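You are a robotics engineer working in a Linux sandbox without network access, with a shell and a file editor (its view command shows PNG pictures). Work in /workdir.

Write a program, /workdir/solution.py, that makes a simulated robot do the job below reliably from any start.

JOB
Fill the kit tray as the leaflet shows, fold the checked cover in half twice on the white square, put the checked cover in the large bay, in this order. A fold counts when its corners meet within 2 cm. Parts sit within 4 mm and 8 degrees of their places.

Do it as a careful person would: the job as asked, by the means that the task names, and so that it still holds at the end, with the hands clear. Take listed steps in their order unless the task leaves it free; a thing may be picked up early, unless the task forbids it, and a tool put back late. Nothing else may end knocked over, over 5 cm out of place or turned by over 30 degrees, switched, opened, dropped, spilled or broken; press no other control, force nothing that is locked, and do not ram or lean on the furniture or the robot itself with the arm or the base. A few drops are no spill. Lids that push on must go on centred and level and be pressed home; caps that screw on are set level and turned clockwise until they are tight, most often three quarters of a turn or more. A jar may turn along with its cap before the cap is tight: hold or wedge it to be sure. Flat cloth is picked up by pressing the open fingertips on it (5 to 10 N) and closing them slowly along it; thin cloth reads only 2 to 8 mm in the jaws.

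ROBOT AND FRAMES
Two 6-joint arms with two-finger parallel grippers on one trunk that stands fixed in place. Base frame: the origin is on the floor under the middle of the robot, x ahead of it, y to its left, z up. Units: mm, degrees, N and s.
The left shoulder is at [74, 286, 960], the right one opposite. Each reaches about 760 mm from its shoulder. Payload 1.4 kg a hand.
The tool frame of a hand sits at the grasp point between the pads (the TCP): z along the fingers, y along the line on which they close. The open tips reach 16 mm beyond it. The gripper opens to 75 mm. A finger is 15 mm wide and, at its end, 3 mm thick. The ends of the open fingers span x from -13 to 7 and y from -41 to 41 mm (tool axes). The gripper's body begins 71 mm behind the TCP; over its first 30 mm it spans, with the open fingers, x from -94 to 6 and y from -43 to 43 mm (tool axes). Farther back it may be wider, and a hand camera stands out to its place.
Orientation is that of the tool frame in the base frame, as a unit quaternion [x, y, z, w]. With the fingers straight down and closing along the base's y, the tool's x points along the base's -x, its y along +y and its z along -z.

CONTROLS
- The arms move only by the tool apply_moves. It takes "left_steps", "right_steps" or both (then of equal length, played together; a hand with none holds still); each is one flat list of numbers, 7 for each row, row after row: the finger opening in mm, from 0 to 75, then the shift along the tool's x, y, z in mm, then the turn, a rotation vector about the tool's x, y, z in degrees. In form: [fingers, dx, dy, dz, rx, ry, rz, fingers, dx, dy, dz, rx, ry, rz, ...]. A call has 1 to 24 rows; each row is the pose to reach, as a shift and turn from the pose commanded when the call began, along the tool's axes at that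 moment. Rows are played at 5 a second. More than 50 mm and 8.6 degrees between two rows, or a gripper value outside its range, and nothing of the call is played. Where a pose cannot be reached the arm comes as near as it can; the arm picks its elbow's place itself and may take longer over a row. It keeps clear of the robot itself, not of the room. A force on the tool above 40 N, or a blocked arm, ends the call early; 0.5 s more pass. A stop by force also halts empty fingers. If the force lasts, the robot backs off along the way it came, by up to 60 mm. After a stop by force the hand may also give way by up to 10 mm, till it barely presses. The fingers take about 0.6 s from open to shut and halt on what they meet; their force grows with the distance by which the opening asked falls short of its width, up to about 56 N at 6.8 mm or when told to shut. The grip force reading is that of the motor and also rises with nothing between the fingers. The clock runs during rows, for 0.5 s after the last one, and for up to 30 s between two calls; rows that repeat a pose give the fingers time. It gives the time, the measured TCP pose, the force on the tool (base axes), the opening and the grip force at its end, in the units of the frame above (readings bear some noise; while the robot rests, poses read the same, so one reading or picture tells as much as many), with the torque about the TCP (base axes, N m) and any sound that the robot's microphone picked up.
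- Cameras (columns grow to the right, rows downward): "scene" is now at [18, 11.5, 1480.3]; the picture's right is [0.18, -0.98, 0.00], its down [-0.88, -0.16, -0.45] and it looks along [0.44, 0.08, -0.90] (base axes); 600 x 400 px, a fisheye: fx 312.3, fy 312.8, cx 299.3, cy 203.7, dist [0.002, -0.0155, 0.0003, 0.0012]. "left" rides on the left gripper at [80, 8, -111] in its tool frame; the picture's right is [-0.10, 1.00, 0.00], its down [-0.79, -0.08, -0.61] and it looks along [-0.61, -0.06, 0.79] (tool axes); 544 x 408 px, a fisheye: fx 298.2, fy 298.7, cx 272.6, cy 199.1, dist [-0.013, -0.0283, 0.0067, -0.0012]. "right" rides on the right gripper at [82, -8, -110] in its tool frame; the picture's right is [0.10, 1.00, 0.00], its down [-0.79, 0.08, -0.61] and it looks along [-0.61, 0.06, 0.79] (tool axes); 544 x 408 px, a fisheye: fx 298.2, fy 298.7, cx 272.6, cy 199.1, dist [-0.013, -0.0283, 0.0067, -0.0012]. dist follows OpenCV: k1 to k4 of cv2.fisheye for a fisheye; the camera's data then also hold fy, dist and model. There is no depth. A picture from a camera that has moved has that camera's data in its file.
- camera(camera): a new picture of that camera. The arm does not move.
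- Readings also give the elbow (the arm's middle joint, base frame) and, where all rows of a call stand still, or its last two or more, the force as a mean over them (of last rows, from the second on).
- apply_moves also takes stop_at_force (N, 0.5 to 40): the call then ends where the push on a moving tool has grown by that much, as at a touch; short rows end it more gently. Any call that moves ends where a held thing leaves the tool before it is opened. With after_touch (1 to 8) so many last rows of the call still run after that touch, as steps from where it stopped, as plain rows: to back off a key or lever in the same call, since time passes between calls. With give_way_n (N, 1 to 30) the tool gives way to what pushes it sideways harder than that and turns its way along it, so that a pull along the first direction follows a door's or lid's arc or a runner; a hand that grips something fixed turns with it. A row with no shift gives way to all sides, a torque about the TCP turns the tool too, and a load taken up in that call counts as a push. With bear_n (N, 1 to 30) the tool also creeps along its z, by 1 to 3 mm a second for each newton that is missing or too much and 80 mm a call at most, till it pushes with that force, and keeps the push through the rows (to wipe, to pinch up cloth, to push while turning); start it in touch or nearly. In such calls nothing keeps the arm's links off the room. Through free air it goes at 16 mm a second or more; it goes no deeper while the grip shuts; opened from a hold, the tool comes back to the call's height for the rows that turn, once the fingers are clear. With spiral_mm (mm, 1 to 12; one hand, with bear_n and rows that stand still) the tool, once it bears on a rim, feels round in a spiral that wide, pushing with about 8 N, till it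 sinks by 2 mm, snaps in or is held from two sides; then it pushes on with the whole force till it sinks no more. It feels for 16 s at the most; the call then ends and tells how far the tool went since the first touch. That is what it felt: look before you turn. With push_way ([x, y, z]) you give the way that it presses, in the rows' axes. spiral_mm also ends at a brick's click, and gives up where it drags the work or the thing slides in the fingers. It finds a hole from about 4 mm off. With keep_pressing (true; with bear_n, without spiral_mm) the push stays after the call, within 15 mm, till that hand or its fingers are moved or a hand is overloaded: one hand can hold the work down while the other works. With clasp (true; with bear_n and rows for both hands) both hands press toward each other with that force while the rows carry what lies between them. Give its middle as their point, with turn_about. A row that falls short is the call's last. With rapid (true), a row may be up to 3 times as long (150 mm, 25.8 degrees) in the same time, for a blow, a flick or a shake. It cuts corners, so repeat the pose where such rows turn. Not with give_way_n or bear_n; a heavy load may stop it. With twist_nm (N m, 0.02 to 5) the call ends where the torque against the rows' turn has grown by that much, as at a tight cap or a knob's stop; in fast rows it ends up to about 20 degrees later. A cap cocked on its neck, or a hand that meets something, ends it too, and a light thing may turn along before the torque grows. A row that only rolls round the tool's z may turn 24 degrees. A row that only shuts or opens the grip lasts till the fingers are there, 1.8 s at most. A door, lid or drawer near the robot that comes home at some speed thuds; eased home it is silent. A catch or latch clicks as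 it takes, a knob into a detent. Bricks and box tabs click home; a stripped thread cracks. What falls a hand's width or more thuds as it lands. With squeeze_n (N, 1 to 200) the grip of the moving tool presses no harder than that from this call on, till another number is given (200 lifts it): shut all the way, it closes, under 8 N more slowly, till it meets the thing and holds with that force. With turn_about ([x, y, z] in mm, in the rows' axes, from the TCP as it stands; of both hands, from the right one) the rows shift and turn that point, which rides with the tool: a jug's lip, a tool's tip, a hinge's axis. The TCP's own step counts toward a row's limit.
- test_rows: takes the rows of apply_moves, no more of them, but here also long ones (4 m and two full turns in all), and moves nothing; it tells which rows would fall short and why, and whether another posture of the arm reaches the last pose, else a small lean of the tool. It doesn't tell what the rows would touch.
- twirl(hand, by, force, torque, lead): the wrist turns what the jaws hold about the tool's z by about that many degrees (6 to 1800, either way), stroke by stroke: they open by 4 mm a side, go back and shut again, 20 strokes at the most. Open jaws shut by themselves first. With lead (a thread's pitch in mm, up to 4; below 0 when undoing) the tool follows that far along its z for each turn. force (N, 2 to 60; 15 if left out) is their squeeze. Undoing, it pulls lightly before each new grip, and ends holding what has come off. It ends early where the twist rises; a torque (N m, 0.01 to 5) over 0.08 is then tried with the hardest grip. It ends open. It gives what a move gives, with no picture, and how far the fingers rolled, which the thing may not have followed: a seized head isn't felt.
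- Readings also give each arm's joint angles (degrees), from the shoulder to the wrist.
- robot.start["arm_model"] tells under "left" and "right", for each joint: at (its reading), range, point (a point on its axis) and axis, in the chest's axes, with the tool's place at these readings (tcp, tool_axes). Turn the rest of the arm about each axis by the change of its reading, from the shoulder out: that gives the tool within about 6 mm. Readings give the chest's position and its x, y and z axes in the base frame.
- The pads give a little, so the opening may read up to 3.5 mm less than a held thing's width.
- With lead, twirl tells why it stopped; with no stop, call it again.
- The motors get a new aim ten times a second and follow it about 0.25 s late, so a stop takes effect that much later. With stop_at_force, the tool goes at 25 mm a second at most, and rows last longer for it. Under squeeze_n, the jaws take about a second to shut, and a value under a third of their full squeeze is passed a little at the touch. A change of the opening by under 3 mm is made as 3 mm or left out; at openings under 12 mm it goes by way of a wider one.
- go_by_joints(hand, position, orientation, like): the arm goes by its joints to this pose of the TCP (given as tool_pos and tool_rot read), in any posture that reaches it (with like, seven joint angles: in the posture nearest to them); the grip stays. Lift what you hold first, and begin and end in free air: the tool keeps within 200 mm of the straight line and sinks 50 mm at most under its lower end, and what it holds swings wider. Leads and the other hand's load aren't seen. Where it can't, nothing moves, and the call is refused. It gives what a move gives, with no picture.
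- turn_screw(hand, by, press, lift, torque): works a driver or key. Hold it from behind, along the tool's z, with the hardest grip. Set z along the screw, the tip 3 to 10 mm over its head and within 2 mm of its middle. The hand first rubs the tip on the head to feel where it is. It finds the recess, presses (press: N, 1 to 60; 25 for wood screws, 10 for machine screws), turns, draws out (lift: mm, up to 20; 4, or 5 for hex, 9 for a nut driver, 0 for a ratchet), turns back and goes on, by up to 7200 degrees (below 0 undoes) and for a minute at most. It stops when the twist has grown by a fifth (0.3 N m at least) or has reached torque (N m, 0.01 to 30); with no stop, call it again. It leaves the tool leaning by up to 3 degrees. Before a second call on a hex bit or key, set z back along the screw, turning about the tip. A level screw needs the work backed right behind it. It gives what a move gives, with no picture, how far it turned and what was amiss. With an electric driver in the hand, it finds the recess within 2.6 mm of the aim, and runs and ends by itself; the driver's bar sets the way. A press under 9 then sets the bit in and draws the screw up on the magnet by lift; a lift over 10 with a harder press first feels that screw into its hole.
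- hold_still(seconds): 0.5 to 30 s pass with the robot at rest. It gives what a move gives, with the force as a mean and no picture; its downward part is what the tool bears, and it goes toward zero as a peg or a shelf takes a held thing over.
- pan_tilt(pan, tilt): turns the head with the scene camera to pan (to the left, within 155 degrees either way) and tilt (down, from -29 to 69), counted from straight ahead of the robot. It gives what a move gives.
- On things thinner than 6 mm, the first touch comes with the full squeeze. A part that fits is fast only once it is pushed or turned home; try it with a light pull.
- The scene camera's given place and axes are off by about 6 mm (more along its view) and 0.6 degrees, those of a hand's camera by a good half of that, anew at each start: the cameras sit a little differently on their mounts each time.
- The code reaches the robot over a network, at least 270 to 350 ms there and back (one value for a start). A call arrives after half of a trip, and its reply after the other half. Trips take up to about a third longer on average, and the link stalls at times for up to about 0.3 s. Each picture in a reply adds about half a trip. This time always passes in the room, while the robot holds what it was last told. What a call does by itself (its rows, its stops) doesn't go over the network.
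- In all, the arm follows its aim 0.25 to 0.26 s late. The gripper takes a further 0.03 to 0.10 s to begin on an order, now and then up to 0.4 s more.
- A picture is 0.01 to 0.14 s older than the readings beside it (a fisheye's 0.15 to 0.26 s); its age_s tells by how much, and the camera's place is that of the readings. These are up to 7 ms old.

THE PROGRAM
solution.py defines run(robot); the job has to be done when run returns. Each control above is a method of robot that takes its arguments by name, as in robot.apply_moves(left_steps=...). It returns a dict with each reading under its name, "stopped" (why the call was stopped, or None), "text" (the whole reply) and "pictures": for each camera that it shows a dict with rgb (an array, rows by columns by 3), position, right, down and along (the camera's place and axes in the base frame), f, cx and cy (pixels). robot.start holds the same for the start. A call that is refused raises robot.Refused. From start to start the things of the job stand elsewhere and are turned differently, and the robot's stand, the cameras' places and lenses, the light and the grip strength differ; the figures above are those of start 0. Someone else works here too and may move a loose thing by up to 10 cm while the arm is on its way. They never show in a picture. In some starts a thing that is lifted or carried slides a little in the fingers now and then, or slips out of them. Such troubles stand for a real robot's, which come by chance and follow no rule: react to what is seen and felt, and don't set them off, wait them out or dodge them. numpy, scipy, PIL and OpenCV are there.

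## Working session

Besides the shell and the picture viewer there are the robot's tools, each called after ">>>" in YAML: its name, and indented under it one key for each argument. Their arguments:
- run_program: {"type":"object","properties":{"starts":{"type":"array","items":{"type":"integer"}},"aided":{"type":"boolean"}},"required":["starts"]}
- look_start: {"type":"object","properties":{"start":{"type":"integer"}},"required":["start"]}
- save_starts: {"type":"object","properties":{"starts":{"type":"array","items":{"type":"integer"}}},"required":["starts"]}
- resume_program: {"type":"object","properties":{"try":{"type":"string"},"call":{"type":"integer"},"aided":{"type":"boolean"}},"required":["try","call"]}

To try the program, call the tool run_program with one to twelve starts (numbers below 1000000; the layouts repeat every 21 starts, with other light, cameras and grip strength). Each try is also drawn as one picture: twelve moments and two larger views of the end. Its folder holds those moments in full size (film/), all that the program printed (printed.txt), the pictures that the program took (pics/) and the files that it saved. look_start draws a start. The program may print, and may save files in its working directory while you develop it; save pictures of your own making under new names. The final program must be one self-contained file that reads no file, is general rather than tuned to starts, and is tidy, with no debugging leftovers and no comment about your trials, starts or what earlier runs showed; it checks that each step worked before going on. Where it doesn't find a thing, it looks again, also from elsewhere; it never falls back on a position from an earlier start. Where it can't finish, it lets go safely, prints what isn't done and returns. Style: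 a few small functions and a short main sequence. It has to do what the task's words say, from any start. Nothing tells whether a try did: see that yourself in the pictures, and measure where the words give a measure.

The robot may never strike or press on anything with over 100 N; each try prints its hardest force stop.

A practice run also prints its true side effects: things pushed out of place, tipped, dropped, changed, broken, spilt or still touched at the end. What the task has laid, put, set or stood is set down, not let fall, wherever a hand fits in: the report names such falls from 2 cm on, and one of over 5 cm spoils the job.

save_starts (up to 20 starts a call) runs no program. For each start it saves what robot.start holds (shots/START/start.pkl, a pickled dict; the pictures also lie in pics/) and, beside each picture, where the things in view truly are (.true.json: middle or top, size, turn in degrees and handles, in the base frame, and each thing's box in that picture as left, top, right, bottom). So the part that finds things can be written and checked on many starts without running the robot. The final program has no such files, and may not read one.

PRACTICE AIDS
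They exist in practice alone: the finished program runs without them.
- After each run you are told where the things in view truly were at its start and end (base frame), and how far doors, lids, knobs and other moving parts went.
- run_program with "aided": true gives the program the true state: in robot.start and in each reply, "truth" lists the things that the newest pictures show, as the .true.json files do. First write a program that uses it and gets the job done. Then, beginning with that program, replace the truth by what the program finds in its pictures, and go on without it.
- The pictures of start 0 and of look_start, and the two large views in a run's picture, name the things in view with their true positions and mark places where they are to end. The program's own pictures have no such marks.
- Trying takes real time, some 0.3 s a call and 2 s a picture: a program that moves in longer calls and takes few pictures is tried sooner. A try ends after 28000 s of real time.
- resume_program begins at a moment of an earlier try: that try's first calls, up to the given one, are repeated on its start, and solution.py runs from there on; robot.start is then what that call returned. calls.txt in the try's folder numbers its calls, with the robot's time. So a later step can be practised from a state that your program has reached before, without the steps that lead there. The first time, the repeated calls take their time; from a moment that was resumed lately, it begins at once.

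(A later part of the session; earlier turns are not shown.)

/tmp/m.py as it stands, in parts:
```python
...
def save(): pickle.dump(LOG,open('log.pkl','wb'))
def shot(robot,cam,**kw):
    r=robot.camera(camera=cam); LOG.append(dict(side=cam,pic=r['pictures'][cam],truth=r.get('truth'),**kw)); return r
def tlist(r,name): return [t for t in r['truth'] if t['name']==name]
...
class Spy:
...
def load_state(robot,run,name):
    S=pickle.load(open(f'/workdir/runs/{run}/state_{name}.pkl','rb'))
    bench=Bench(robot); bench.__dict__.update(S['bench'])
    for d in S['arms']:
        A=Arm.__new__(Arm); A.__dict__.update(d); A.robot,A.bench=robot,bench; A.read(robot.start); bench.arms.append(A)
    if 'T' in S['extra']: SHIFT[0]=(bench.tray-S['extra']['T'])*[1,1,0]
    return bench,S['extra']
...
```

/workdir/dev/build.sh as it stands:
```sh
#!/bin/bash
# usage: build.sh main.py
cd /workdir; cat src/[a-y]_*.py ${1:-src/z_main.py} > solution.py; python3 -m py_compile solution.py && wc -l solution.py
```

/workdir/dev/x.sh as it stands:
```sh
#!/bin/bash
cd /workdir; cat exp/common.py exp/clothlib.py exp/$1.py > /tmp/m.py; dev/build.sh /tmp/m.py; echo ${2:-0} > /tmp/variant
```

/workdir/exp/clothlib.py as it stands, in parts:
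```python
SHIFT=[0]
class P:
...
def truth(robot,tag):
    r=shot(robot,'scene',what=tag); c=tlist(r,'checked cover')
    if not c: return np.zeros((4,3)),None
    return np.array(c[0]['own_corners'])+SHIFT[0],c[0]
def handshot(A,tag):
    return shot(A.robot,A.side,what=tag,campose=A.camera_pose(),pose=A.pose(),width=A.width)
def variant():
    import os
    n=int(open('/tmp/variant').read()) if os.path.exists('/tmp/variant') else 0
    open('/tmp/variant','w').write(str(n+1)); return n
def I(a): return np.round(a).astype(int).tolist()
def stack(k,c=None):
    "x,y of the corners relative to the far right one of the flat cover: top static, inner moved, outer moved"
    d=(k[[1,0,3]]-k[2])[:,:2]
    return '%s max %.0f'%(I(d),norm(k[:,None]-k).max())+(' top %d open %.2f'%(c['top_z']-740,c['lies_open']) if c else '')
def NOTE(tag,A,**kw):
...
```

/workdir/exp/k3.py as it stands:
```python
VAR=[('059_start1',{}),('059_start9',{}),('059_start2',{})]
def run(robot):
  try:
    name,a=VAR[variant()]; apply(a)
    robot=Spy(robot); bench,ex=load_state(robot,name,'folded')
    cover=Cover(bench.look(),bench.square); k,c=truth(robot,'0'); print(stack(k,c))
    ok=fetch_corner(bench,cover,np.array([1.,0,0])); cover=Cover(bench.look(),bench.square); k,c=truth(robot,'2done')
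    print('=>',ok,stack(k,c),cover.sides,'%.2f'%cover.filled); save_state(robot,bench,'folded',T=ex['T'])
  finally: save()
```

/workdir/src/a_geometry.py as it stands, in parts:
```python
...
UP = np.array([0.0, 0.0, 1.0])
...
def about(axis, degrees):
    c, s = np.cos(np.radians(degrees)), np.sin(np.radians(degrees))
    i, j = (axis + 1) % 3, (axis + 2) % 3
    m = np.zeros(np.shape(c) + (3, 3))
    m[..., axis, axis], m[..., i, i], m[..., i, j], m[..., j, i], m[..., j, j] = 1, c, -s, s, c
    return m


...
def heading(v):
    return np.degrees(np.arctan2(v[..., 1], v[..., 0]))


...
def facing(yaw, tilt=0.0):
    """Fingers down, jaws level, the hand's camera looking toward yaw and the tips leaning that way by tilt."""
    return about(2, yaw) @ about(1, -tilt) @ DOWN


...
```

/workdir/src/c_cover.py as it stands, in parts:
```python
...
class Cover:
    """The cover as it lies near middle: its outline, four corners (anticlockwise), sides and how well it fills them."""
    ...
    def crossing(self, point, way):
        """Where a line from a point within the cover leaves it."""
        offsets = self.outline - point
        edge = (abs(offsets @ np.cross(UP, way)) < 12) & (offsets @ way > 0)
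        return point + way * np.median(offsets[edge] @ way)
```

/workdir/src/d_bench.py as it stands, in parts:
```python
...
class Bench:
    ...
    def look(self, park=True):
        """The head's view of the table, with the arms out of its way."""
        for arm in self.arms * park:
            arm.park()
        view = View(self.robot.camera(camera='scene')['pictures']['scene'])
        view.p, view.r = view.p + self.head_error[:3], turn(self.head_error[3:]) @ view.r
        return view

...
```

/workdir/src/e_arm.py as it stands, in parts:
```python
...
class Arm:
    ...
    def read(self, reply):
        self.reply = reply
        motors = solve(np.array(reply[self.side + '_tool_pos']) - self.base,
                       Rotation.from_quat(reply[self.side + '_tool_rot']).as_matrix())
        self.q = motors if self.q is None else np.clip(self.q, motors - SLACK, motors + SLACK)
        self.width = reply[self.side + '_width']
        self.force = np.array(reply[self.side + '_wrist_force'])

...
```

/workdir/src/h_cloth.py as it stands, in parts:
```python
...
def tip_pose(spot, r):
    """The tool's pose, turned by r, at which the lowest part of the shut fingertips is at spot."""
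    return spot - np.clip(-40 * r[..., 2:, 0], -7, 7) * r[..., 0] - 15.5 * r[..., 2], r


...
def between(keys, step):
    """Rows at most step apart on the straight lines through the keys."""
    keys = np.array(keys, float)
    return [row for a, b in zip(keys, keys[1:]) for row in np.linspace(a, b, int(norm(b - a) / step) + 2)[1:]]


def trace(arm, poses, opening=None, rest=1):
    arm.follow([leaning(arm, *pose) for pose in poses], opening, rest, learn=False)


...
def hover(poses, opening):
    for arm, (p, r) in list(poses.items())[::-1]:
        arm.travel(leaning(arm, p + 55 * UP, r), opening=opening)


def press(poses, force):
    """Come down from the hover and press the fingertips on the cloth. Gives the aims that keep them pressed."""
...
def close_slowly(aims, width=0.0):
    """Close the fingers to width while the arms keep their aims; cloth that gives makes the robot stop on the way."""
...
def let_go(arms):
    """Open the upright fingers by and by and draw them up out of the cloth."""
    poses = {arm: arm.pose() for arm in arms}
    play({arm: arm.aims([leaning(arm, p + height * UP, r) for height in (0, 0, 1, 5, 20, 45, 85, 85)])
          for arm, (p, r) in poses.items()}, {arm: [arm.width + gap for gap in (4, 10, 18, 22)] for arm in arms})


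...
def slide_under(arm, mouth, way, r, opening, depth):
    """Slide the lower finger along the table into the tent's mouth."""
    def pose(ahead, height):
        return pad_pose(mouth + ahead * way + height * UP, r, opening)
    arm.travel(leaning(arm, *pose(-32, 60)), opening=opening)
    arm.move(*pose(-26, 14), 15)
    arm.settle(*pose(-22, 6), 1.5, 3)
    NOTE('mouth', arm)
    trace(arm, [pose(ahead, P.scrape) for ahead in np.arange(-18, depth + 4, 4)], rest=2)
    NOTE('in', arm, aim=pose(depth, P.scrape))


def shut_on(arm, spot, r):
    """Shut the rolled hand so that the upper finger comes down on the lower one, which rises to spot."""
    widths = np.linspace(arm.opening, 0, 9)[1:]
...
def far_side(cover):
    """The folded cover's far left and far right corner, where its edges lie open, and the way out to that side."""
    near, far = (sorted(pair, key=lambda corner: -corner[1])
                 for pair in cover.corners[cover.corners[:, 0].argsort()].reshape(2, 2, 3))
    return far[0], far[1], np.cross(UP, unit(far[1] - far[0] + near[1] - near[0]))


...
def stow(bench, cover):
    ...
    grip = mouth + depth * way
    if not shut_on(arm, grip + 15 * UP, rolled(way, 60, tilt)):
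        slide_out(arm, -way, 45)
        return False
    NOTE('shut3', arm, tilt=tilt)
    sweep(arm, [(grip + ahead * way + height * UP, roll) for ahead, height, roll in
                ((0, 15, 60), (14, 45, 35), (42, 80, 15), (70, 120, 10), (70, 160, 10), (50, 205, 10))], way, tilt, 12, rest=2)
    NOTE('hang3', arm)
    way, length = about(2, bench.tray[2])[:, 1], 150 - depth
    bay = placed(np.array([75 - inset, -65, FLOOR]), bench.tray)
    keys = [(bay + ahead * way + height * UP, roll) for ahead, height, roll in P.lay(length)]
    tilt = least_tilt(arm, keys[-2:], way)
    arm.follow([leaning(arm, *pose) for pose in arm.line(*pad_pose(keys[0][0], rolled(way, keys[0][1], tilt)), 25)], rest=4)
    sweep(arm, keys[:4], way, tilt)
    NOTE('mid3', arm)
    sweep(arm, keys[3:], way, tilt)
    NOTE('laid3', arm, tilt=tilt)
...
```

```bash
cd /workdir && cat exp/common.py exp/clothlib.py exp/k1.py exp/k4.py exp/k5.py dev/lib.py dev/show.py
```

```text
import pickle, time
np.set_printoptions(precision=1,suppress=True,linewidth=200)
LOG=[]
def save(): pickle.dump(LOG,open('log.pkl','wb'))
def shot(robot,cam,**kw):
    r=robot.camera(camera=cam); LOG.append(dict(side=cam,pic=r['pictures'][cam],truth=r.get('truth'),**kw)); return r
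def tlist(r,name): return [t for t in r['truth'] if t['name']==name]
def setup(robot,sides=('right','left'),true_frame=False):
    bench=Bench(robot); arms={s:Arm(robot,s,bench) for s in ('left','right')}
    for A in arms.values(): A.reset_aim(); A.park()
    robot.pan_tilt(pan=0,tilt=60); robot.hold_still(seconds=1)
    r=shot(robot,'scene',what='first'); v=View(r['pictures']['scene'])
    tray,square,bench.leaflet=scan_table(v)
    x,bench.tray,bench.square=level_head(v,tray,square)
    bench.head_error=x
    T=np.array([*(np.array(tlist(r,'large bay')[0]['top'][:2])+[0,65]),0])
    LOG.append(dict(what='frame',tray=bench.tray,T=T,fix=x,square=bench.square))
    0 and print('tray',bench.tray-T,'square',bench.square[:2]-tlist(r,'white square')[0]['top'][:2],bench.square[2].round(1))
    if true_frame: bench.tray=T
    for s in sides:
        ok=calibrate(arms[s],bench.tray); arms[s].park(); ok or print(s,ok,arms[s].errors)
    return bench,arms,r,T,x
class Spy:
    def __init__(s,robot): s.robot=robot; s.start=robot.start; s.Refused=robot.Refused; s.n=0
    def __getattr__(s,name):
        f=getattr(s.robot,name)
        def call(**kw):
            import inspect
            s.n+=1; r=f(**kw); t=r.get('text','')
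            if name!='test_rows' and ('reach' in t or (r.get('stopped') and 'held thing' not in r['stopped']) or 'sound' in t):
                print('##',s.n,'>'.join(x.function for x in inspect.stack()[1:6][::-1]),(r.get('stopped') or '')[:90],[l[-110:] for l in t.split('\n') if 'reach' in l or 'sound' in l])
            return r
        return call
def save_state(robot,bench,name,**extra):
    robot.hold_still(seconds=.5)
    S=dict(bench={k:v for k,v in bench.__dict__.items() if k not in('robot','arms')},arms=[{k:v for k,v in A.__dict__.items() if k not in('robot','bench','reply')} for A in bench.arms],extra=extra)
    pickle.dump(S,open(f'state_{name}.pkl','wb')); print('state',name,'at call',robot.n)
def load_state(robot,run,name):
    S=pickle.load(open(f'/workdir/runs/{run}/state_{name}.pkl','rb'))
    bench=Bench(robot); bench.__dict__.update(S['bench'])
    for d in S['arms']:
        A=Arm.__new__(Arm); A.__dict__.update(d); A.robot,A.bench=robot,bench; A.read(robot.start); bench.arms.append(A)
    if 'T' in S['extra']: SHIFT[0]=(bench.tray-S['extra']['T'])*[1,1,0]
    return bench,S['extra']
SHIFT=[0]
class P:
    scrape=-2; open2=66.; amount2=24.; shift2=-4
    tent_force=14.; inset=76.; outward=0; beyond=0; top=48; inset3=70.; depth3=24.; in3=22.; tilt3=0; open3=66.; amount3=24.; shift3=-4; held=0; first3=12
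    lay=staticmethod(lambda n:[(85,n+75,0),(68,n+12,0),(38,n-18,0),(5,n-50,0),(-25,n-82,5),(75-n+4,20,20),(75-n,14,30)])
def truth(robot,tag):
    r=shot(robot,'scene',what=tag); c=tlist(r,'checked cover')
    if not c: return np.zeros((4,3)),None
    return np.array(c[0]['own_corners'])+SHIFT[0],c[0]
def handshot(A,tag):
    return shot(A.robot,A.side,what=tag,campose=A.camera_pose(),pose=A.pose(),width=A.width)
def variant():
    import os
    n=int(open('/tmp/variant').read()) if os.path.exists('/tmp/variant') else 0
    open('/tmp/variant','w').write(str(n+1)); return n
def I(a): return np.round(a).astype(int).tolist()
def stack(k,c=None):
    "x,y of the corners relative to the far right one of the flat cover: top static, inner moved, outer moved"
    d=(k[[1,0,3]]-k[2])[:,:2]
    return '%s max %.0f'%(I(d),norm(k[:,None]-k).max())+(' top %d open %.2f'%(c['top_z']-740,c['lies_open']) if c else '')
def NOTE(tag,A,**kw):
    r=handshot(A,tag); c=tlist(r,'checked cover'); p,R=A.pose(); tip=p+15.5*R[:,2]
    LOG[-1]['kw']=kw
    k=np.array(c[0]['own_corners'])+SHIFT[0] if c else None
    if tag in('g3','tent3') and c: print(' ',tag,stack(k),end='')
    if tag in('shut2','pulled','over','shut3','hang3','laid3') and c: print(' ',tag,A.width,'corners-tip',I((k-tip)[[0,3] if tag in('shut2','pulled') else [0,3,1,2]]),end='')
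    if tag=='pinched' and c: print('corner err',I(kw['corner']-k[0]),'swing %.0f cost %.1f'%(kw['swing'],kw['cost']),A.width,end='')
    if tag=='fetched' and c: print(' fetched',A.width,stack(k),I(k[0]-tip))
    if tag=='in': print(' in',I(p-kw['aim'][0]),end='')
    if 'tilt' in kw: print(' tilt',kw['tilt'],end='')
    if tag=='pulled' and c: print(' goal-k',I((kw['goal']-k[[1,2]])[:,:2]))
def apply(v):
    print(v)
    for k,x in v.items(): setattr(P,k,staticmethod(x) if callable(x) else x)
def run(robot):
  try:
    robot=Spy(robot)
    bench,arms,r,T,x=setup(robot); SHIFT[0]=(bench.tray-T)*[1,1,0]
    cover=Cover(bench.look(),bench.square); save_state(robot,bench,'flat',T=T)
    cost,plan=plan_first_fold(bench,cover.corners,side_grips(cover.corners,cover))
    ok=fold_first(bench,plan); cover=Cover(bench.look(),bench.square); k,c=truth(robot,'1done')
    print('fold1',ok,'%.1f'%cost,I((k[[0,1]]-k[[3,2]])[:,:2]),I((k[[0,3]]-k[[1,2]])[:,:2]),cover.sides,'%.2f'%cover.filled,I(cover.middle-at(bench.square))); save_state(robot,bench,'strip',T=T)
    ok=fold_second(bench,cover); cover=Cover(bench.look(),bench.square); k,c=truth(robot,'2done')
    print('\nfold2',ok,stack(k,c),cover.sides,'%.2f'%cover.filled); save_state(robot,bench,'folded',T=T)
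    ok=stow(bench,cover); bench.look(); k,c=truth(robot,'3done')
    print('\nstow',ok,stack(k,c),'in bay',I(np.array(c['centre'])-tlist(LOG[-1],'large bay')[0]['top']))
  finally: save()
VAR=[('059_start9',{}),('059_start1',{}),('059_start2',{}),('059_start6',{})]
def run(robot):
  try:
    name,a=VAR[variant()]; apply(a)
    robot=Spy(robot); bench,ex=load_state(robot,name,'strip')
    cover=Cover(bench.look(),bench.square)
    ok=fold_second(bench,cover); cover=Cover(bench.look(),bench.square); k,c=truth(robot,'2done')
    print('\n=>',ok,stack(k,c),cover.sides,'%.2f'%cover.filled); save_state(robot,bench,'folded',T=ex['T'])
  finally: save()
VAR=[('073_start9',{}),('074_start1',{}),('075_start2',{})]
def run(robot):
  try:
    name,a=VAR[variant()]; apply(a)
    robot=Spy(robot); bench,ex=load_state(robot,name,'folded')
    cover=Cover(bench.look(),bench.square)
    ok=stow(bench,cover); bench.look(); k,c=truth(robot,'3done')
    print('\n=>',ok,stack(k,c),'in bay',I(np.array(c['centre'])-tlist(LOG[-1],'large bay')[0]['top']))
  finally: save()
import glob,pickle,sys,time,json
for _f in sorted(glob.glob('/workdir/src/[a-y]_*.py')): exec(compile(open(_f).read(),_f,'exec'))
np.set_printoptions(precision=2,suppress=True,linewidth=200)
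def load(run): return pickle.load(open(f'/workdir/runs/{run}/log.pkl','rb'))
def draw(view,pts,col=(0,255,0),im=None,k=2):
    if im is None: im=cv2.resize(view.rgb.astype(np.uint8)[...,::-1],None,fx=k,fy=k,interpolation=cv2.INTER_CUBIC)
    for u in np.reshape(pts,(-1,2)): cv2.circle(im,tuple(int(round(c)) for c in ((u+.5)*k-.5)*4),3,col,-1,cv2.LINE_AA,2)
    return im
def sheet(ims,cols,fn='/workdir/m.png',flip=False):
    ims=[np.ascontiguousarray(i[::-1,::-1]) if flip else i for i in ims]
    while len(ims)%cols: ims.append(np.zeros_like(ims[0]))
    cv2.imwrite(fn,np.vstack([np.hstack(ims[i:i+cols]) for i in range(0,len(ims),cols)]))
def picture(run,name):
    d=json.load(open(f'/workdir/runs/{run}/pics/{name}.json')); d['rgb']=cv2.imread(f'/workdir/runs/{run}/pics/{name}.png')[...,::-1].copy(); return d
class FakeRobot:
    def __init__(s): s.start=pickle.load(open('/workdir/shots/0/start.pkl','rb'))
class FakePart:
    def __init__(s,xy,r,h): s.a=(*xy,*xy,r,h)
    def post(s): return s.a
def fake(s,filled=True):
    from layouts import layout
    Ly=layout(s); rb=FakeRobot(); b=Bench(rb)
    b.square=np.array([*[t for t in Ly if t['name']=='white square'][0]['top'][:2],0.]); b.tray=b.square+[-60,-365,0]
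    lf=[t for t in Ly if t['name']=='leaflet']; b.leaflet=np.array([*lf[0]['centre'][:2],lf[0]['yaw']+90]) if lf else b.square+[330,-90,0]
    if filled: b.parts={i:FakePart(b.tray[:2]+c,r,h) for i,(c,r,h) in enumerate([((64,128),17,61),((64,66),17,61),((0,66),11.5,63),((0,128),25,45),((-64,66),24,50),((-64,128),22,45)])}
    arms=[Arm(rb,x,b) for x in('left','right')]
    for A in arms: A.errors=A.errors*0
    return b,arms,np.array([t for t in Ly if t['name']=='checked cover'][0]['own_corners']),Ly
import sys; sys.path.insert(0,'/workdir/dev')
from lib import *
run=sys.argv[1]; want=sys.argv[2].split(',') if len(sys.argv)>2 else None; cols=int(sys.argv[3]) if len(sys.argv)>3 else 4
ims=[]
for rn in run.split(','):
  for l in load(rn):
    if 'pic' not in l: continue
    name=l['side'][0]+':'+str(l.get('what'))
    if want and not any(name==w or (w.endswith('*') and name.startswith(w[:-1])) for w in want): continue
    rgb=l['pic']['rgb']
    if l['side']=='scene':
        v=View(l['pic']); c=[t for t in l['truth'] if t['name']=='checked cover'] if l.get('truth') else []
        u=v.project(np.array(c[0]['centre'] if c else [400,200,740.])).astype(int)
        im=cv2.copyMakeBorder(rgb,200,200,200,200,0)[u[1]+140:u[1]+260,u[0]+120:u[0]+280,::-1]
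    else: im=rgb[::-1,::-1,::-1][48:,32:512]
    im=cv2.resize(np.ascontiguousarray(im),(400,300),interpolation=cv2.INTER_CUBIC); cv2.putText(im,name,(3,14),0,.5,(0,255,255),1); ims.append(im)
sheet(ims,cols)
```

```bash
cd /workdir && cp -r src bak/src_1900 && python3 - <<'E'
import re
s=open('src/h_cloth.py').read()
s=s.replace("""    NOTE('mouth', arm)
    trace(arm, [pose(ahead, P.scrape) for ahead in np.arange(-18, depth + 4, 4)], rest=2)
    NOTE('in', arm, aim=pose(depth, P.scrape))
""","""    NOTE('mouth', arm)
    trace(arm, [pose(-22, height) for height in (2, -2, -6)], rest=2)
    level = (arm.pose()[0] - pose(-22, 0)[0])[2]
    trace(arm, [pose(ahead, level + P.scrape) for ahead in np.arange(-18, depth + 4, 4)], rest=2)
    NOTE('in', arm, aim=pose(depth, 0), level=level)
    return level
""")
open('src/h_cloth.py','w').write(s)
s=open('exp/clothlib.py').read()
s=s.replace("scrape=-2; open2=66.; amount2=24.; shift2=-4","scrape=-1.5; open2=66.; amount2=24.; shift2=5").replace("shift3=-4","shift3=5")
s=s.replace("""print(' in',I(p-kw['aim'][0]),end='')""","""print(' in',I(p-kw['aim'][0]),'lvl %.1f'%kw['level'],end='')""")
open('exp/clothlib.py','w').write(s)
s=open('src/h_cloth.py').read()
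s=s.replace("""    way, length = about(2, bench.tray[2])[:, 1], 150 - depth""","""    way, length = about(2, bench.tray[2])[:, 1], 150 - depth""")
open('src/h_cloth.py','w').write(s)
E
dev/x.sh k5 0
```

```text
1203 solution.py
```

>>> resume_program:
  try: "073_start9"
  call: 107
  aided: true

```text
start 9: the program ran to its end; ended at 331 s after 33 calls; force stops 0; side effects: none; picture: runs/082_start9/film.png
truly, at the start (base frame, mm): thread spool middle [698.0, -395.0, 768.0], turned 22.0 degrees; thread spool middle [553.0, -143.0, 768.0], turned -168.0 degrees; braid reel middle [395.0, -449.0, 760.0], turned -39.0 degrees; needle tube middle [520.0, -239.0, 769.0], turned -92.0 degrees; button tin middle [634.0, 46.0, 760.0], turned 123.0 degrees; pincushion middle [612.0, -322.0, 763.0], turned -173.0 degrees; checked cover middle [429.0, 167.0, 741.0], its own corners [[261.0, 311.0, 741.0], [285.0, 10.0, 742.0], [588.0, 28.0, 741.0], [564.0, 330.0, 741.0]], 100% lying open; white square top [435.0, 140.0, 740.0], turned -90.0 degrees; large bay top [375.0, -290.0, 745.0], turned -90.0 degrees; kit tray middle [375.0, -225.0, 758.0], turned -90.0 degrees
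truly, at the end (base frame, mm): thread spool middle [698.0, -395.0, 768.0], turned 22.0 degrees; thread spool middle [553.0, -143.0, 768.0], turned -168.0 degrees; braid reel middle [395.0, -449.0, 760.0], turned -39.0 degrees; needle tube middle [520.0, -239.0, 769.0], turned -92.0 degrees; button tin middle [634.0, 46.0, 760.0], turned 123.0 degrees; pincushion middle [612.0, -322.0, 763.0], turned -173.0 degrees; checked cover middle [372.0, -270.0, 753.0], its own corners [[447.0, -342.0, 749.0], [470.0, -185.0, 765.0], [443.0, -354.0, 746.0], [449.0, -353.0, 747.0]], 32% lying open; white square top [435.0, 140.0, 740.0], turned -90.0 degrees; large bay top [375.0, -290.0, 745.0], turned -90.0 degrees; fabric roll middle [380.0, 905.0, 775.0], turned -90.0 degrees; fabric roll middle [455.0, 905.0, 775.0], turned -90.0 degrees; fabric roll middle [380.0, 980.0, 775.0], turned -90.0 degrees
{}
  g3 [[-3, 3], [-13, 3], [-1, -3]] max 14  tent3 [[-3, 3], [-11, 0], [0, -3]] max 12 in [2, 1, 3] lvl 3.2  shut3 3.2 corners-tip [[63, -6, -5], [68, -9, -9], [62, -4, -14], [65, -7, -10]] tilt 4  hang3 3.2 corners-tip [[60, -10, 10], [65, -13, 9], [83, -67, -188], [61, -16, 5]]  laid3 3.2 corners-tip [[63, -1, -11], [66, -12, -11], [88, 156, 2], [60, -13, -14]] tilt 0
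=> True [[27, 169], [4, 12], [6, 1]] max 172 top 44 open 0.32 in bay [-3, 20, 8]
```

>>> resume_program:
  try: "074_start1"
  call: 107
  aided: true

```text
start 1: the program ran to its end; ended at 349 s after 37 calls; force stops 0; side effects: none; picture: runs/083_start1/film.png
truly, at the start (base frame, mm): thread spool middle [525.0, -154.0, 768.0], turned -146.0 degrees; thread spool middle [674.0, -300.0, 768.0], turned -95.0 degrees; braid reel middle [589.0, -328.0, 760.0], turned -99.0 degrees; needle tube middle [514.0, -433.0, 769.0], turned -73.0 degrees; button tin middle [587.0, -66.0, 760.0], turned 68.0 degrees; pincushion middle [568.0, -243.0, 763.0], turned 92.0 degrees; checked cover middle [466.0, 197.0, 741.0], its own corners [[303.0, 347.0, 741.0], [316.0, 45.0, 742.0], [620.0, 53.0, 741.0], [606.0, 355.0, 741.0]], 100% lying open; white square top [435.0, 190.0, 740.0], turned -90.0 degrees; large bay top [375.0, -240.0, 745.0], turned -90.0 degrees; kit tray middle [375.0, -175.0, 758.0], turned -90.0 degrees
truly, at the end (base frame, mm): thread spool middle [525.0, -154.0, 768.0], turned -146.0 degrees; thread spool middle [674.0, -300.0, 768.0], turned -95.0 degrees; braid reel middle [589.0, -328.0, 760.0], turned -99.0 degrees; needle tube middle [514.0, -433.0, 769.0], turned -73.0 degrees; button tin middle [587.0, -66.0, 760.0], turned 68.0 degrees; pincushion middle [568.0, -243.0, 763.0], turned 92.0 degrees; checked cover middle [364.0, -244.0, 755.0], its own corners [[447.0, -290.0, 748.0], [429.0, -314.0, 746.0], [439.0, -314.0, 748.0], [443.0, -294.0, 748.0]], 24% lying open; white square top [435.0, 190.0, 740.0], turned -90.0 degrees; large bay top [375.0, -240.0, 745.0], turned -90.0 degrees; fabric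 roll middle [380.0, 955.0, 775.0], turned -90.0 degrees
{}
  g3 [[-2, 3], [-3, 6], [-3, 5]] max 10  tent3 [[-2, 4], [-1, 7], [-3, 5]] max 8 in [0, 2, 4] lvl 4.0  shut3 4.1 corners-tip [[65, -6, -5], [63, -6, -6], [60, -8, -16], [65, -11, -7]] tilt 12  hang3 3.7 corners-tip [[62, -7, 12], [60, -9, 8], [16, -47, -16], [49, -36, 6]]  laid3 3.7 corners-tip [[66, 1, -7], [62, 0, -10], [45, -23, -12], [58, -21, -8]] tilt 0
=> True [[-10, 0], [8, 24], [4, 20]] max 30 top 60 open 0.24 in bay [-11, -4, 10]
```

>>> resume_program:
  try: "075_start2"
  call: 106
  aided: true

```text
start 2: the program ran to its end; ended at 340 s after 37 calls; force stops 0; side effects: none; picture: runs/084_start2/film.png
truly, at the start (base frame, mm): thread spool middle [500.0, -15.0, 768.0], turned 65.0 degrees; thread spool middle [560.0, -70.0, 768.0], turned -77.0 degrees; braid reel middle [584.0, 31.0, 760.0], turned 19.0 degrees; needle tube middle [577.0, 160.0, 769.0], turned 54.0 degrees; button tin middle [470.0, 76.0, 760.0], turned 22.0 degrees; pincushion middle [583.0, -137.0, 763.0], turned 15.0 degrees; checked cover middle [362.0, 318.0, 741.0], its own corners [[232.0, 498.0, 741.0], [184.0, 200.0, 742.0], [483.0, 145.0, 741.0], [531.0, 444.0, 741.0]], 100% lying open; white square top [385.0, 290.0, 740.0], turned -90.0 degrees; large bay top [325.0, -140.0, 745.0], turned -90.0 degrees; leaflet middle [738.0, 162.0, 873.0], turned -89.0 degrees; kit tray middle [325.0, -75.0, 758.0], turned -90.0 degrees
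truly, at the end (base frame, mm): thread spool middle [500.0, -15.0, 768.0], turned 65.0 degrees; thread spool middle [560.0, -70.0, 768.0], turned -77.0 degrees; braid reel middle [584.0, 31.0, 760.0], turned 19.0 degrees; needle tube middle [577.0, 160.0, 769.0], turned 54.0 degrees; button tin middle [470.0, 76.0, 760.0], turned 22.0 degrees; pincushion middle [583.0, -137.0, 763.0], turned 15.0 degrees; checked cover middle [314.0, -145.0, 755.0], its own corners [[397.0, -205.0, 752.0], [347.0, -226.0, 746.0], [390.0, -206.0, 751.0], [393.0, -204.0, 749.0]], 25% lying open; white square top [385.0, 290.0, 740.0], turned -90.0 degrees; large bay top [325.0, -140.0, 745.0], turned -90.0 degrees
{}
  g3 [[-4, 3], [-5, 0], [-3, 1]] max 10  tent3 [[-4, 3], [-2, -2], [-2, 0]] max 7 in [5, 2, 1] lvl 1.3  shut3 4.6 corners-tip [[62, -22, -6], [58, -19, -12], [50, -18, -16], [58, -20, -14]] tilt 0  hang3 4.6 corners-tip [[58, -26, 19], [49, -31, 5], [12, -30, -30], [49, -33, -2]]  laid3 4.8 corners-tip [[64, -14, 8], [60, -15, -4], [12, -33, -7], [53, -20, -1]] tilt 0
=> True [[-43, -20], [7, 1], [3, 2]] max 55 top 35 open 0.25 in bay [-11, -5, 10]
```

```bash
cd /workdir && for f in exp/cloth[2-5].py exp/g?.py exp/h1.py exp/h2.py exp/k2.py exp/k3.py; do echo "== $f"; grep -E '^(def |VAR|#|    ")' $f | cut -c1-260; done; ls runs | tr '\n' ' '; python3 dev/show.py 082_start9,083_start1,084_start2 'r:mouth,r:in,r:shut3,r:hang3' 4
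```

```text
== exp/cloth2.py
def carry(ways,**kw):
    "ways: arm -> rows (x, y, height, yaw)"
def tip(A):
def lay(ends,u,length=150,tag='',robot=None):
    "hands hold the fold line; it ends at ends, with the cloth trailing toward -u"
def run(robot):
== exp/cloth3.py
def run(robot):
== exp/cloth4.py
def run(robot):
== exp/cloth5.py
def run(robot):
== exp/g1.py
def run(robot):
== exp/g2.py
VAR=[dict(roll=65,short=38),dict(arc='high',d=70,roll=40,short=38),dict(kind=2,w=50,short=30),dict(w=28,roll=65,short=32),dict(arc='low',roll=65,short=38),dict(d=50,roll=65,short=38)]
def run(robot):
== exp/g3.py
VAR=[[dict(),dict(end=-1,s=0,gap=-2),dict(),dict(end=-1)],
def run(robot):
== exp/g4.py
VAR=[[(100,60,40,15),(100,60,40,28),(0,60,70,7),(0,60,70,15),(-90,60,70,28),(-90,60,55,3),(100,25,55,7),(0,25,55,20),(-90,25,30,20),(50,100,55,7),(-50,100,55,20)]]
def run(robot):
== exp/g5.py
VAR=[[dict(final=f,w=w,gap=g,f=n) for f,w,g,n in ((6,52,-7,7),(4,52,-7,7),(4,52,-7,7),(6,52,-7,7),(0,52,-7,7),(0,52,-7,7))],
def run(robot):
== exp/g6.py
VAR=[(dict(step=40,roll=35),dict()),(dict(h=6,roll=35),dict(depth=55)),(dict(h=6,step=40,roll=35,d=80),dict(depth=36)),(dict(mid=44,mid2=44,h=8,roll=35,step=40),dict())]
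def run(robot):
== exp/g7.py
VAR=[[dict(),dict(f=22),dict(f=2),dict(tilt=20),dict(step=16),dict(d=25),dict(d=110)]]
def run(robot):
== exp/g8.py
def legs(A,way,out,tag):
def fold2(robot,bench,d=68,w=74,f=10,mid=38,h=14,bias=0,roll=0,n=135,to=-120,step=40,rounds=2,last=True,cant=0):
VAR=[dict(last=False),dict(),dict(roll=30,bias=2),dict(cant=-2,roll=30)]
def run(robot):
== exp/g9.py
def legs(A,way,out,tag):
def fold2(robot,bench,d=68,ws=((74,38),(74,38)),f=10,h=14,bias=0,roll=0,n=135,to=-120,step=40,sense=1):
VAR=[dict(bias=7),dict(bias=14),dict(bias=4,ws=((48,32),(74,38),(60,38))),dict(sense=-1,to=-60)]
def run(robot):
== exp/h1.py
def rolled(way,roll):
def jaw_pose(A,spot,way,roll,w):
    "the lower finger's pad tip at spot"
def reach(A,p,r):
def tent(robot,bench,d=62,inset=18,w=74,mid=38,f=10,roll=60,gap=40,depth=18,h=7):
def over(robot,bench,e,e2,way,P,roll=60,end=-50,depth=18,top=55,beyond=-12,pull=90,flip=.45,low=14):
VAR=[(dict(d=70),dict()),(dict(d=70),dict(top=38)),(dict(d=70),dict(end=-30,pull=0,top=45))]
def run(robot):
== exp/h2.py
def rolled(way,roll):
def jaw_pose(A,spot,way,roll,w):
    "the lower finger's pad tip at spot"
def reach(A,p,r):
def tent(robot,bench,d=62,inset=18,w=74,mid=38,f=10,roll=60,gap=40,depth=18,h=7):
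def over(robot,bench,e,e2,way,P,roll=60,end=-50,depth=18,top=55,beyond=-12,pull=90,flip=.45,low=14):
def stow(robot,bench,d=62,inset=28,w=74,mid=36,f=12,roll=55,gap=48,depth=24,h=5,end=40,twice=0):
VAR=[dict(),dict(twice=1,mid=46)]
def run(robot):
== exp/k2.py
def gather(arm,p,r,inward,amount,force,pin,start=74.,step=4):
def tent_test(robot,bench,d=62,amount=36,force=10.,pin=1.,inset=18,step=4,start=74.):
VAR=[('059_start9',A),('059_start9',B),('059_start1',A),('059_start2',A),('059_start6',A)]
def run(robot):
== exp/k3.py
VAR=[('059_start1',{}),('059_start9',{}),('059_start2',{})]
def run(robot):
002_start1 003_start2 004_start1 004_start24 004_start3 004_start47 005_start3 006_start3 006_start45 007_start1 008_start7 008_start9 009_start4 010_start3 011_start11 011_start12 011_start4 011_start5 012_start12 012_start4 012_start5 013_start0 013_start11 013_start2 014_start0 014_start10 014_start11 014_start16 014_start2 014_start5 015_start4 016_start1 016_start10 016_start4 017_start1 017_start6 018_start1 018_start6 019_start0 019_start1 020_start0 020_start1 021_start0 021_start14 021_start16 021_start2 022_start1 022_start9 023_start1 024_start1 025_start1 026_start1 027_start1 028_start1 029_start1 030_start1 031_start1 032_start1 033_start1 034_start1 035_start1 036_start1 037_start1 038_start1 039_start1 040_start1 041_start1 042_start1 043_start1 044_start1 045_start1 046_start1 047_start1 048_start1 049_start1 050_start1 051_start1 052_start1 053_start1 054_start1 055_start1 056_start1 057_start1 058_start1 059_start1 059_start2 059_start6 059_start9 060_start9 061_start9 062_start9 063_start9 064_start9 065_start9 066_start9 067_start1 068_start9 069_start2 070_start9 071_start9 072_start1 073_start9 074_start1 075_start2 076_start9 077_start1 078_start2 079_start9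 080_start1 081_start2 082_start9 083_start1 084_start2 
```

View /workdir/m.png

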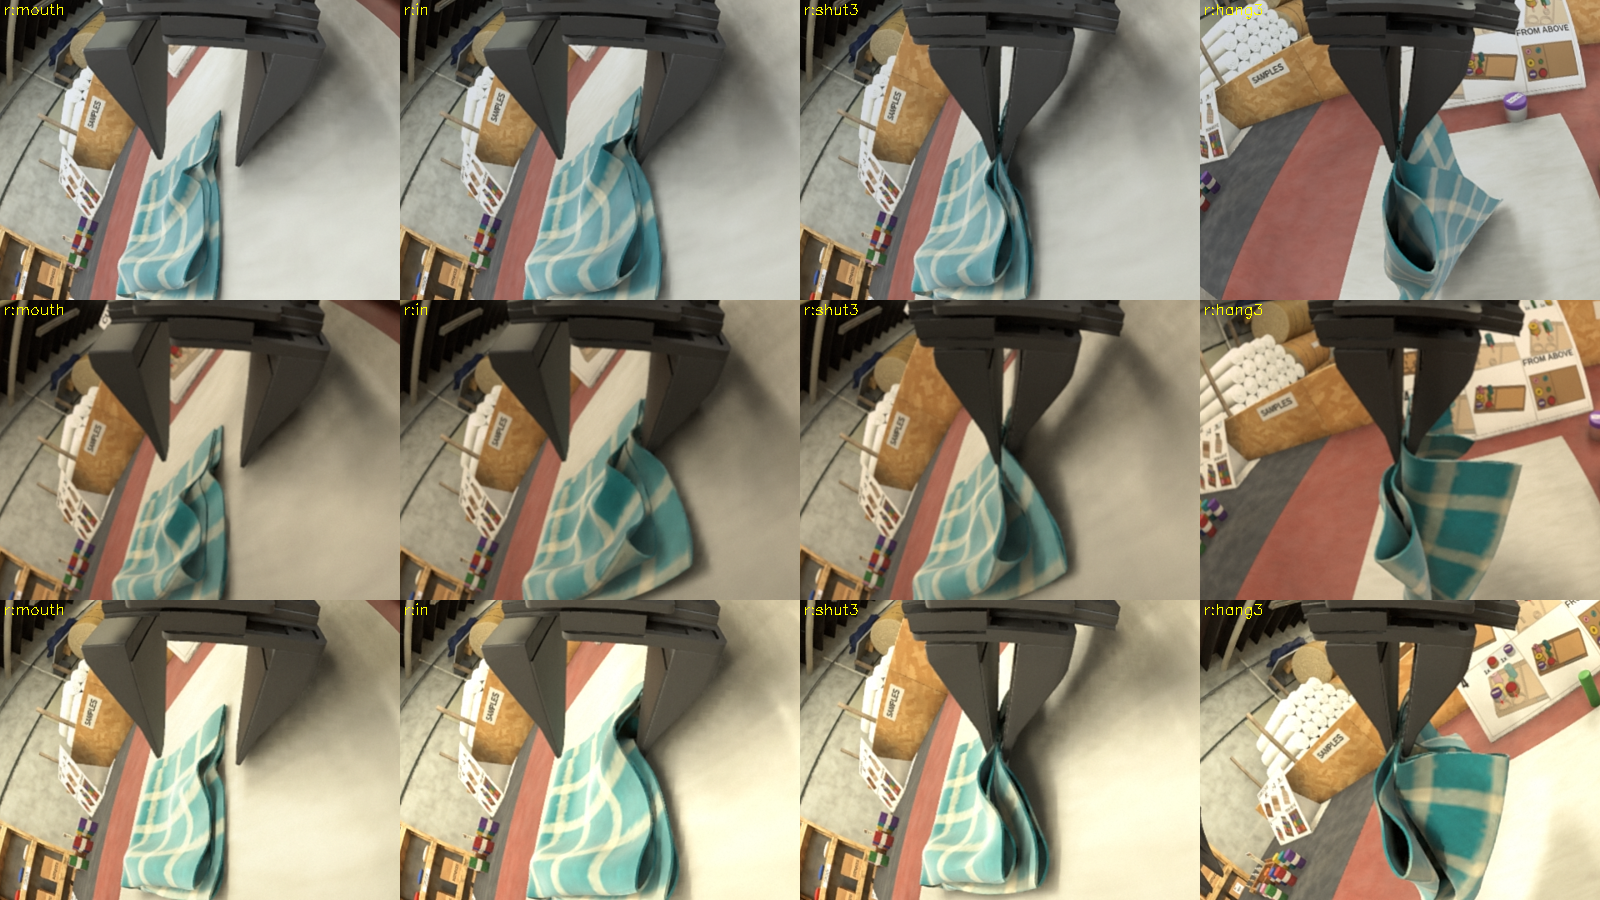

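```bash
cd /workdir && cat > exp/k6.py <<'E'
VAR=[('073_start9',dict(kind='spine',outside=8,w=44,inset=60,f=9)),('074_start1',dict(kind='spine',outside=-8,w=40,inset=60,f=12)),('075_start2',dict(kind='pleat',w=60,inset=76,f=14)),
]
def corners(robot,A,tag):
    r=handshot(A,tag); c=tlist(r,'checked cover'); p,R=A.pose()
    if not c: r=shot(robot,'scene',what=tag); c=tlist(r,'checked cover')
    k=np.array(c[0]['own_corners'])+SHIFT[0]
    print(' ',tag,A.width,I(k[2]-p-15.5*R[:,2]),I(k[[1,0,3]]-k[2]))
def run(robot):
  try:
    name,a=VAR[variant()]; print(a)
    robot=Spy(robot); bench,ex=load_state(robot,name,'folded'); A=bench.arms[0]
    cover=Cover(bench.look(),bench.square)
    left,right,out=far_side(cover); way=np.cross(UP,out)
    line=(left+right)/2-a['inset']*out
    if a['kind']=='spine':
        spot=cover.crossing(line,way)+(a['outside']-a['w']/2)*way; r=facing(heading(out)); back=way
    else:
        spot=cover.crossing(line,-way)+16*way; r=facing(heading(-way)); back=-way
    p,r=tip_pose(spot+2*UP,r)
    hover({A:(p,r)},a['w']); aims=press({A:(p,r)},a['f']); corners(robot,A,'pressed')
    close_slowly(aims); corners(robot,A,'shut')
    keys=[(0,0),(5,25),(30,70),(65,115),(70,165),(60,200)]
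    trace(A,[(p-x*back+h*UP,r) for x,h in between(keys,12)],rest=3); corners(robot,A,'hang'); shot(robot,'scene',what='hang')
    n=135
    keys=[(85,n+65),(68,n+12),(38,n-18),(5,n-50),(-25,n-82),(79-n,20),(75-n,10)]
    q=p+(75-n)*back
    trace(A,[(q-x*back+h*UP,r) for x,h in between(keys,9)],rest=2); corners(robot,A,'laid')
    let_go([A]); bench.look(); k,c=truth(robot,'3done')
    print('=>',stack(k,c))
  finally: save()
E
dev/x.sh k6 0
```

```text
1224 solution.py
```

>>> resume_program:
  try: "073_start9"
  call: 107
  aided: true

```text
start 9: the program ran to its end; ended at 301 s after 20 calls; force stops 0; side effects: none; picture: runs/085_start9/film.png
truly, at the start (base frame, mm): thread spool middle [698.0, -395.0, 768.0], turned 22.0 degrees; thread spool middle [553.0, -143.0, 768.0], turned -168.0 degrees; braid reel middle [395.0, -449.0, 760.0], turned -39.0 degrees; needle tube middle [520.0, -239.0, 769.0], turned -92.0 degrees; button tin middle [634.0, 46.0, 760.0], turned 123.0 degrees; pincushion middle [612.0, -322.0, 763.0], turned -173.0 degrees; checked cover middle [429.0, 167.0, 741.0], its own corners [[261.0, 311.0, 741.0], [285.0, 10.0, 742.0], [588.0, 28.0, 741.0], [564.0, 330.0, 741.0]], 100% lying open; white square top [435.0, 140.0, 740.0], turned -90.0 degrees; large bay top [375.0, -290.0, 745.0], turned -90.0 degrees; kit tray middle [375.0, -225.0, 758.0], turned -90.0 degrees
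truly, at the end (base frame, mm): thread spool middle [698.0, -395.0, 768.0], turned 22.0 degrees; thread spool middle [553.0, -143.0, 768.0], turned -168.0 degrees; braid reel middle [395.0, -449.0, 760.0], turned -39.0 degrees; needle tube middle [520.0, -239.0, 769.0], turned -92.0 degrees; button tin middle [634.0, 46.0, 760.0], turned 123.0 degrees; pincushion middle [612.0, -322.0, 763.0], turned -173.0 degrees; checked cover middle [364.0, 185.0, 752.0], its own corners [[439.0, 121.0, 741.0], [401.0, 118.0, 741.0], [426.0, 116.0, 741.0], [423.0, 109.0, 741.0]], 24% lying open; white square top [435.0, 140.0, 740.0], turned -90.0 degrees; large bay top [375.0, -290.0, 745.0], turned -90.0 degrees; fabric roll middle [380.0, 905.0, 775.0], turned -90.0 degrees; fabric roll middle [455.0, 905.0, 775.0], turned -90.0 degrees; fabric roll middle [380.0, 980.0, 775.0], turned -90.0 degrees
{'kind': 'spine', 'outside': 8, 'w': 44, 'inset': 60, 'f': 9}
  pressed 43.7 [59, -131, -1] [[-4, 3, -1], [-9, 1, 4], [-2, -2, 1]]
  shut 3.2 [54, -119, -1] [[-3, 3, -1], [5, 12, 3], [1, -1, 2]]
  hang 3.2 [66, -1, -112] [[-5, 5, -4], [8, -16, 20], [2, -11, 0]]
  laid 3.2 [48, -108, -14] [[-23, 1, 0], [12, 6, 0], [-4, -8, 0]]
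=> [[-25, 2], [13, 5], [-3, -7]] max 38 top 31 open 0.24
```

>>> resume_program:
  try: "074_start1"
  call: 107
  aided: true

```text
start 1: the program ran to its end; ended at 313 s after 19 calls; force stops 0; side effects: none; picture: runs/086_start1/film.png
truly, at the start (base frame, mm): thread spool middle [525.0, -154.0, 768.0], turned -146.0 degrees; thread spool middle [674.0, -300.0, 768.0], turned -95.0 degrees; braid reel middle [589.0, -328.0, 760.0], turned -99.0 degrees; needle tube middle [514.0, -433.0, 769.0], turned -73.0 degrees; button tin middle [587.0, -66.0, 760.0], turned 68.0 degrees; pincushion middle [568.0, -243.0, 763.0], turned 92.0 degrees; checked cover middle [466.0, 197.0, 741.0], its own corners [[303.0, 347.0, 741.0], [316.0, 45.0, 742.0], [620.0, 53.0, 741.0], [606.0, 355.0, 741.0]], 100% lying open; white square top [435.0, 190.0, 740.0], turned -90.0 degrees; large bay top [375.0, -240.0, 745.0], turned -90.0 degrees; kit tray middle [375.0, -175.0, 758.0], turned -90.0 degrees
truly, at the end (base frame, mm): thread spool middle [525.0, -154.0, 768.0], turned -146.0 degrees; thread spool middle [674.0, -300.0, 768.0], turned -95.0 degrees; braid reel middle [589.0, -328.0, 760.0], turned -99.0 degrees; needle tube middle [514.0, -433.0, 769.0], turned -73.0 degrees; button tin middle [587.0, -66.0, 760.0], turned 68.0 degrees; pincushion middle [568.0, -243.0, 763.0], turned 92.0 degrees; checked cover middle [352.0, 213.0, 747.0], its own corners [[445.0, 183.0, 741.0], [417.0, 136.0, 741.0], [418.0, 115.0, 741.0], [434.0, 175.0, 743.0]], 29% lying open; white square top [435.0, 190.0, 740.0], turned -90.0 degrees; large bay top [375.0, -240.0, 745.0], turned -90.0 degrees
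{'kind': 'spine', 'outside': -8, 'w': 40, 'inset': 60, 'f': 12}
  pressed 40.3 [58, -116, -2] [[-2, 3, -1], [-1, 5, 4], [-2, 4, 2]]
  shut 5.9 [60, -114, -2] [[-3, 4, -1], [11, 32, 6], [-4, 14, 3]]
  hang 3.0 [54, 14, -162] [[-5, 3, 1], [-4, -61, 72], [7, -24, 61]]
  laid 3.0 [47, -144, -15] [[-1, 21, 0], [26, 71, 7], [16, 62, 4]]
=> [[-1, 21], [27, 68], [16, 60]] max 73 top 33 open 0.29
```

>>> resume_program:
  try: "075_start2"
  call: 106
  aided: true

```text
start 2: the program ran to its end; ended at 307 s after 20 calls; force stops 0; side effects: none; picture: runs/087_start2/film.png
truly, at the start (base frame, mm): thread spool middle [500.0, -15.0, 768.0], turned 65.0 degrees; thread spool middle [560.0, -70.0, 768.0], turned -77.0 degrees; braid reel middle [584.0, 31.0, 760.0], turned 19.0 degrees; needle tube middle [577.0, 160.0, 769.0], turned 54.0 degrees; button tin middle [470.0, 76.0, 760.0], turned 22.0 degrees; pincushion middle [583.0, -137.0, 763.0], turned 15.0 degrees; checked cover middle [362.0, 318.0, 741.0], its own corners [[232.0, 498.0, 741.0], [184.0, 200.0, 742.0], [483.0, 145.0, 741.0], [531.0, 444.0, 741.0]], 100% lying open; white square top [385.0, 290.0, 740.0], turned -90.0 degrees; large bay top [325.0, -140.0, 745.0], turned -90.0 degrees; leaflet middle [738.0, 162.0, 873.0], turned -89.0 degrees; kit tray middle [325.0, -75.0, 758.0], turned -90.0 degrees
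truly, at the end (base frame, mm): thread spool middle [500.0, -15.0, 768.0], turned 65.0 degrees; thread spool middle [560.0, -70.0, 768.0], turned -77.0 degrees; braid reel middle [584.0, 31.0, 760.0], turned 19.0 degrees; needle tube middle [577.0, 160.0, 769.0], turned 54.0 degrees; button tin middle [470.0, 76.0, 760.0], turned 22.0 degrees; pincushion middle [583.0, -137.0, 763.0], turned 15.0 degrees; checked cover middle [352.0, 325.0, 752.0], its own corners [[408.0, 234.0, 741.0], [430.0, 418.0, 741.0], [350.0, 253.0, 743.0], [358.0, 259.0, 741.0]], 27% lying open; white square top [385.0, 290.0, 740.0], turned -90.0 degrees; large bay top [325.0, -140.0, 745.0], turned -90.0 degrees
{'kind': 'pleat', 'w': 60, 'inset': 76, 'f': 14}
  pressed 60.0 [76, -14, -1] [[-4, 2, -2], [0, -1, 3], [0, 0, 1]]
  shut 6.0 [56, -18, 3] [[-4, 3, -5], [-13, -4, 9], [-6, 1, 6]]
  hang 5.0 [9, -23, -61] [[33, 26, -139], [12, -2, 23], [0, 8, 3]]
  laid 5.0 [-8, -3, -10] [[84, 164, -1], [51, -20, 4], [8, 6, -1]]
=> [[80, 165], [58, -19], [8, 6]] max 185 top 39 open 0.27
```

```bash
cd /workdir && python3 dev/show.py 085_start9,086_start1,087_start2 'l:pressed,l:shut,l:hang,l:laid,s:3done' 5 && python3 -c "
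import cv2;i=cv2.imread('m.png');cv2.imwrite('m.png',cv2.resize(i,None,fx=.75,fy=.75,interpolation=cv2.INTER_AREA))"
```

```text
(no output)
```

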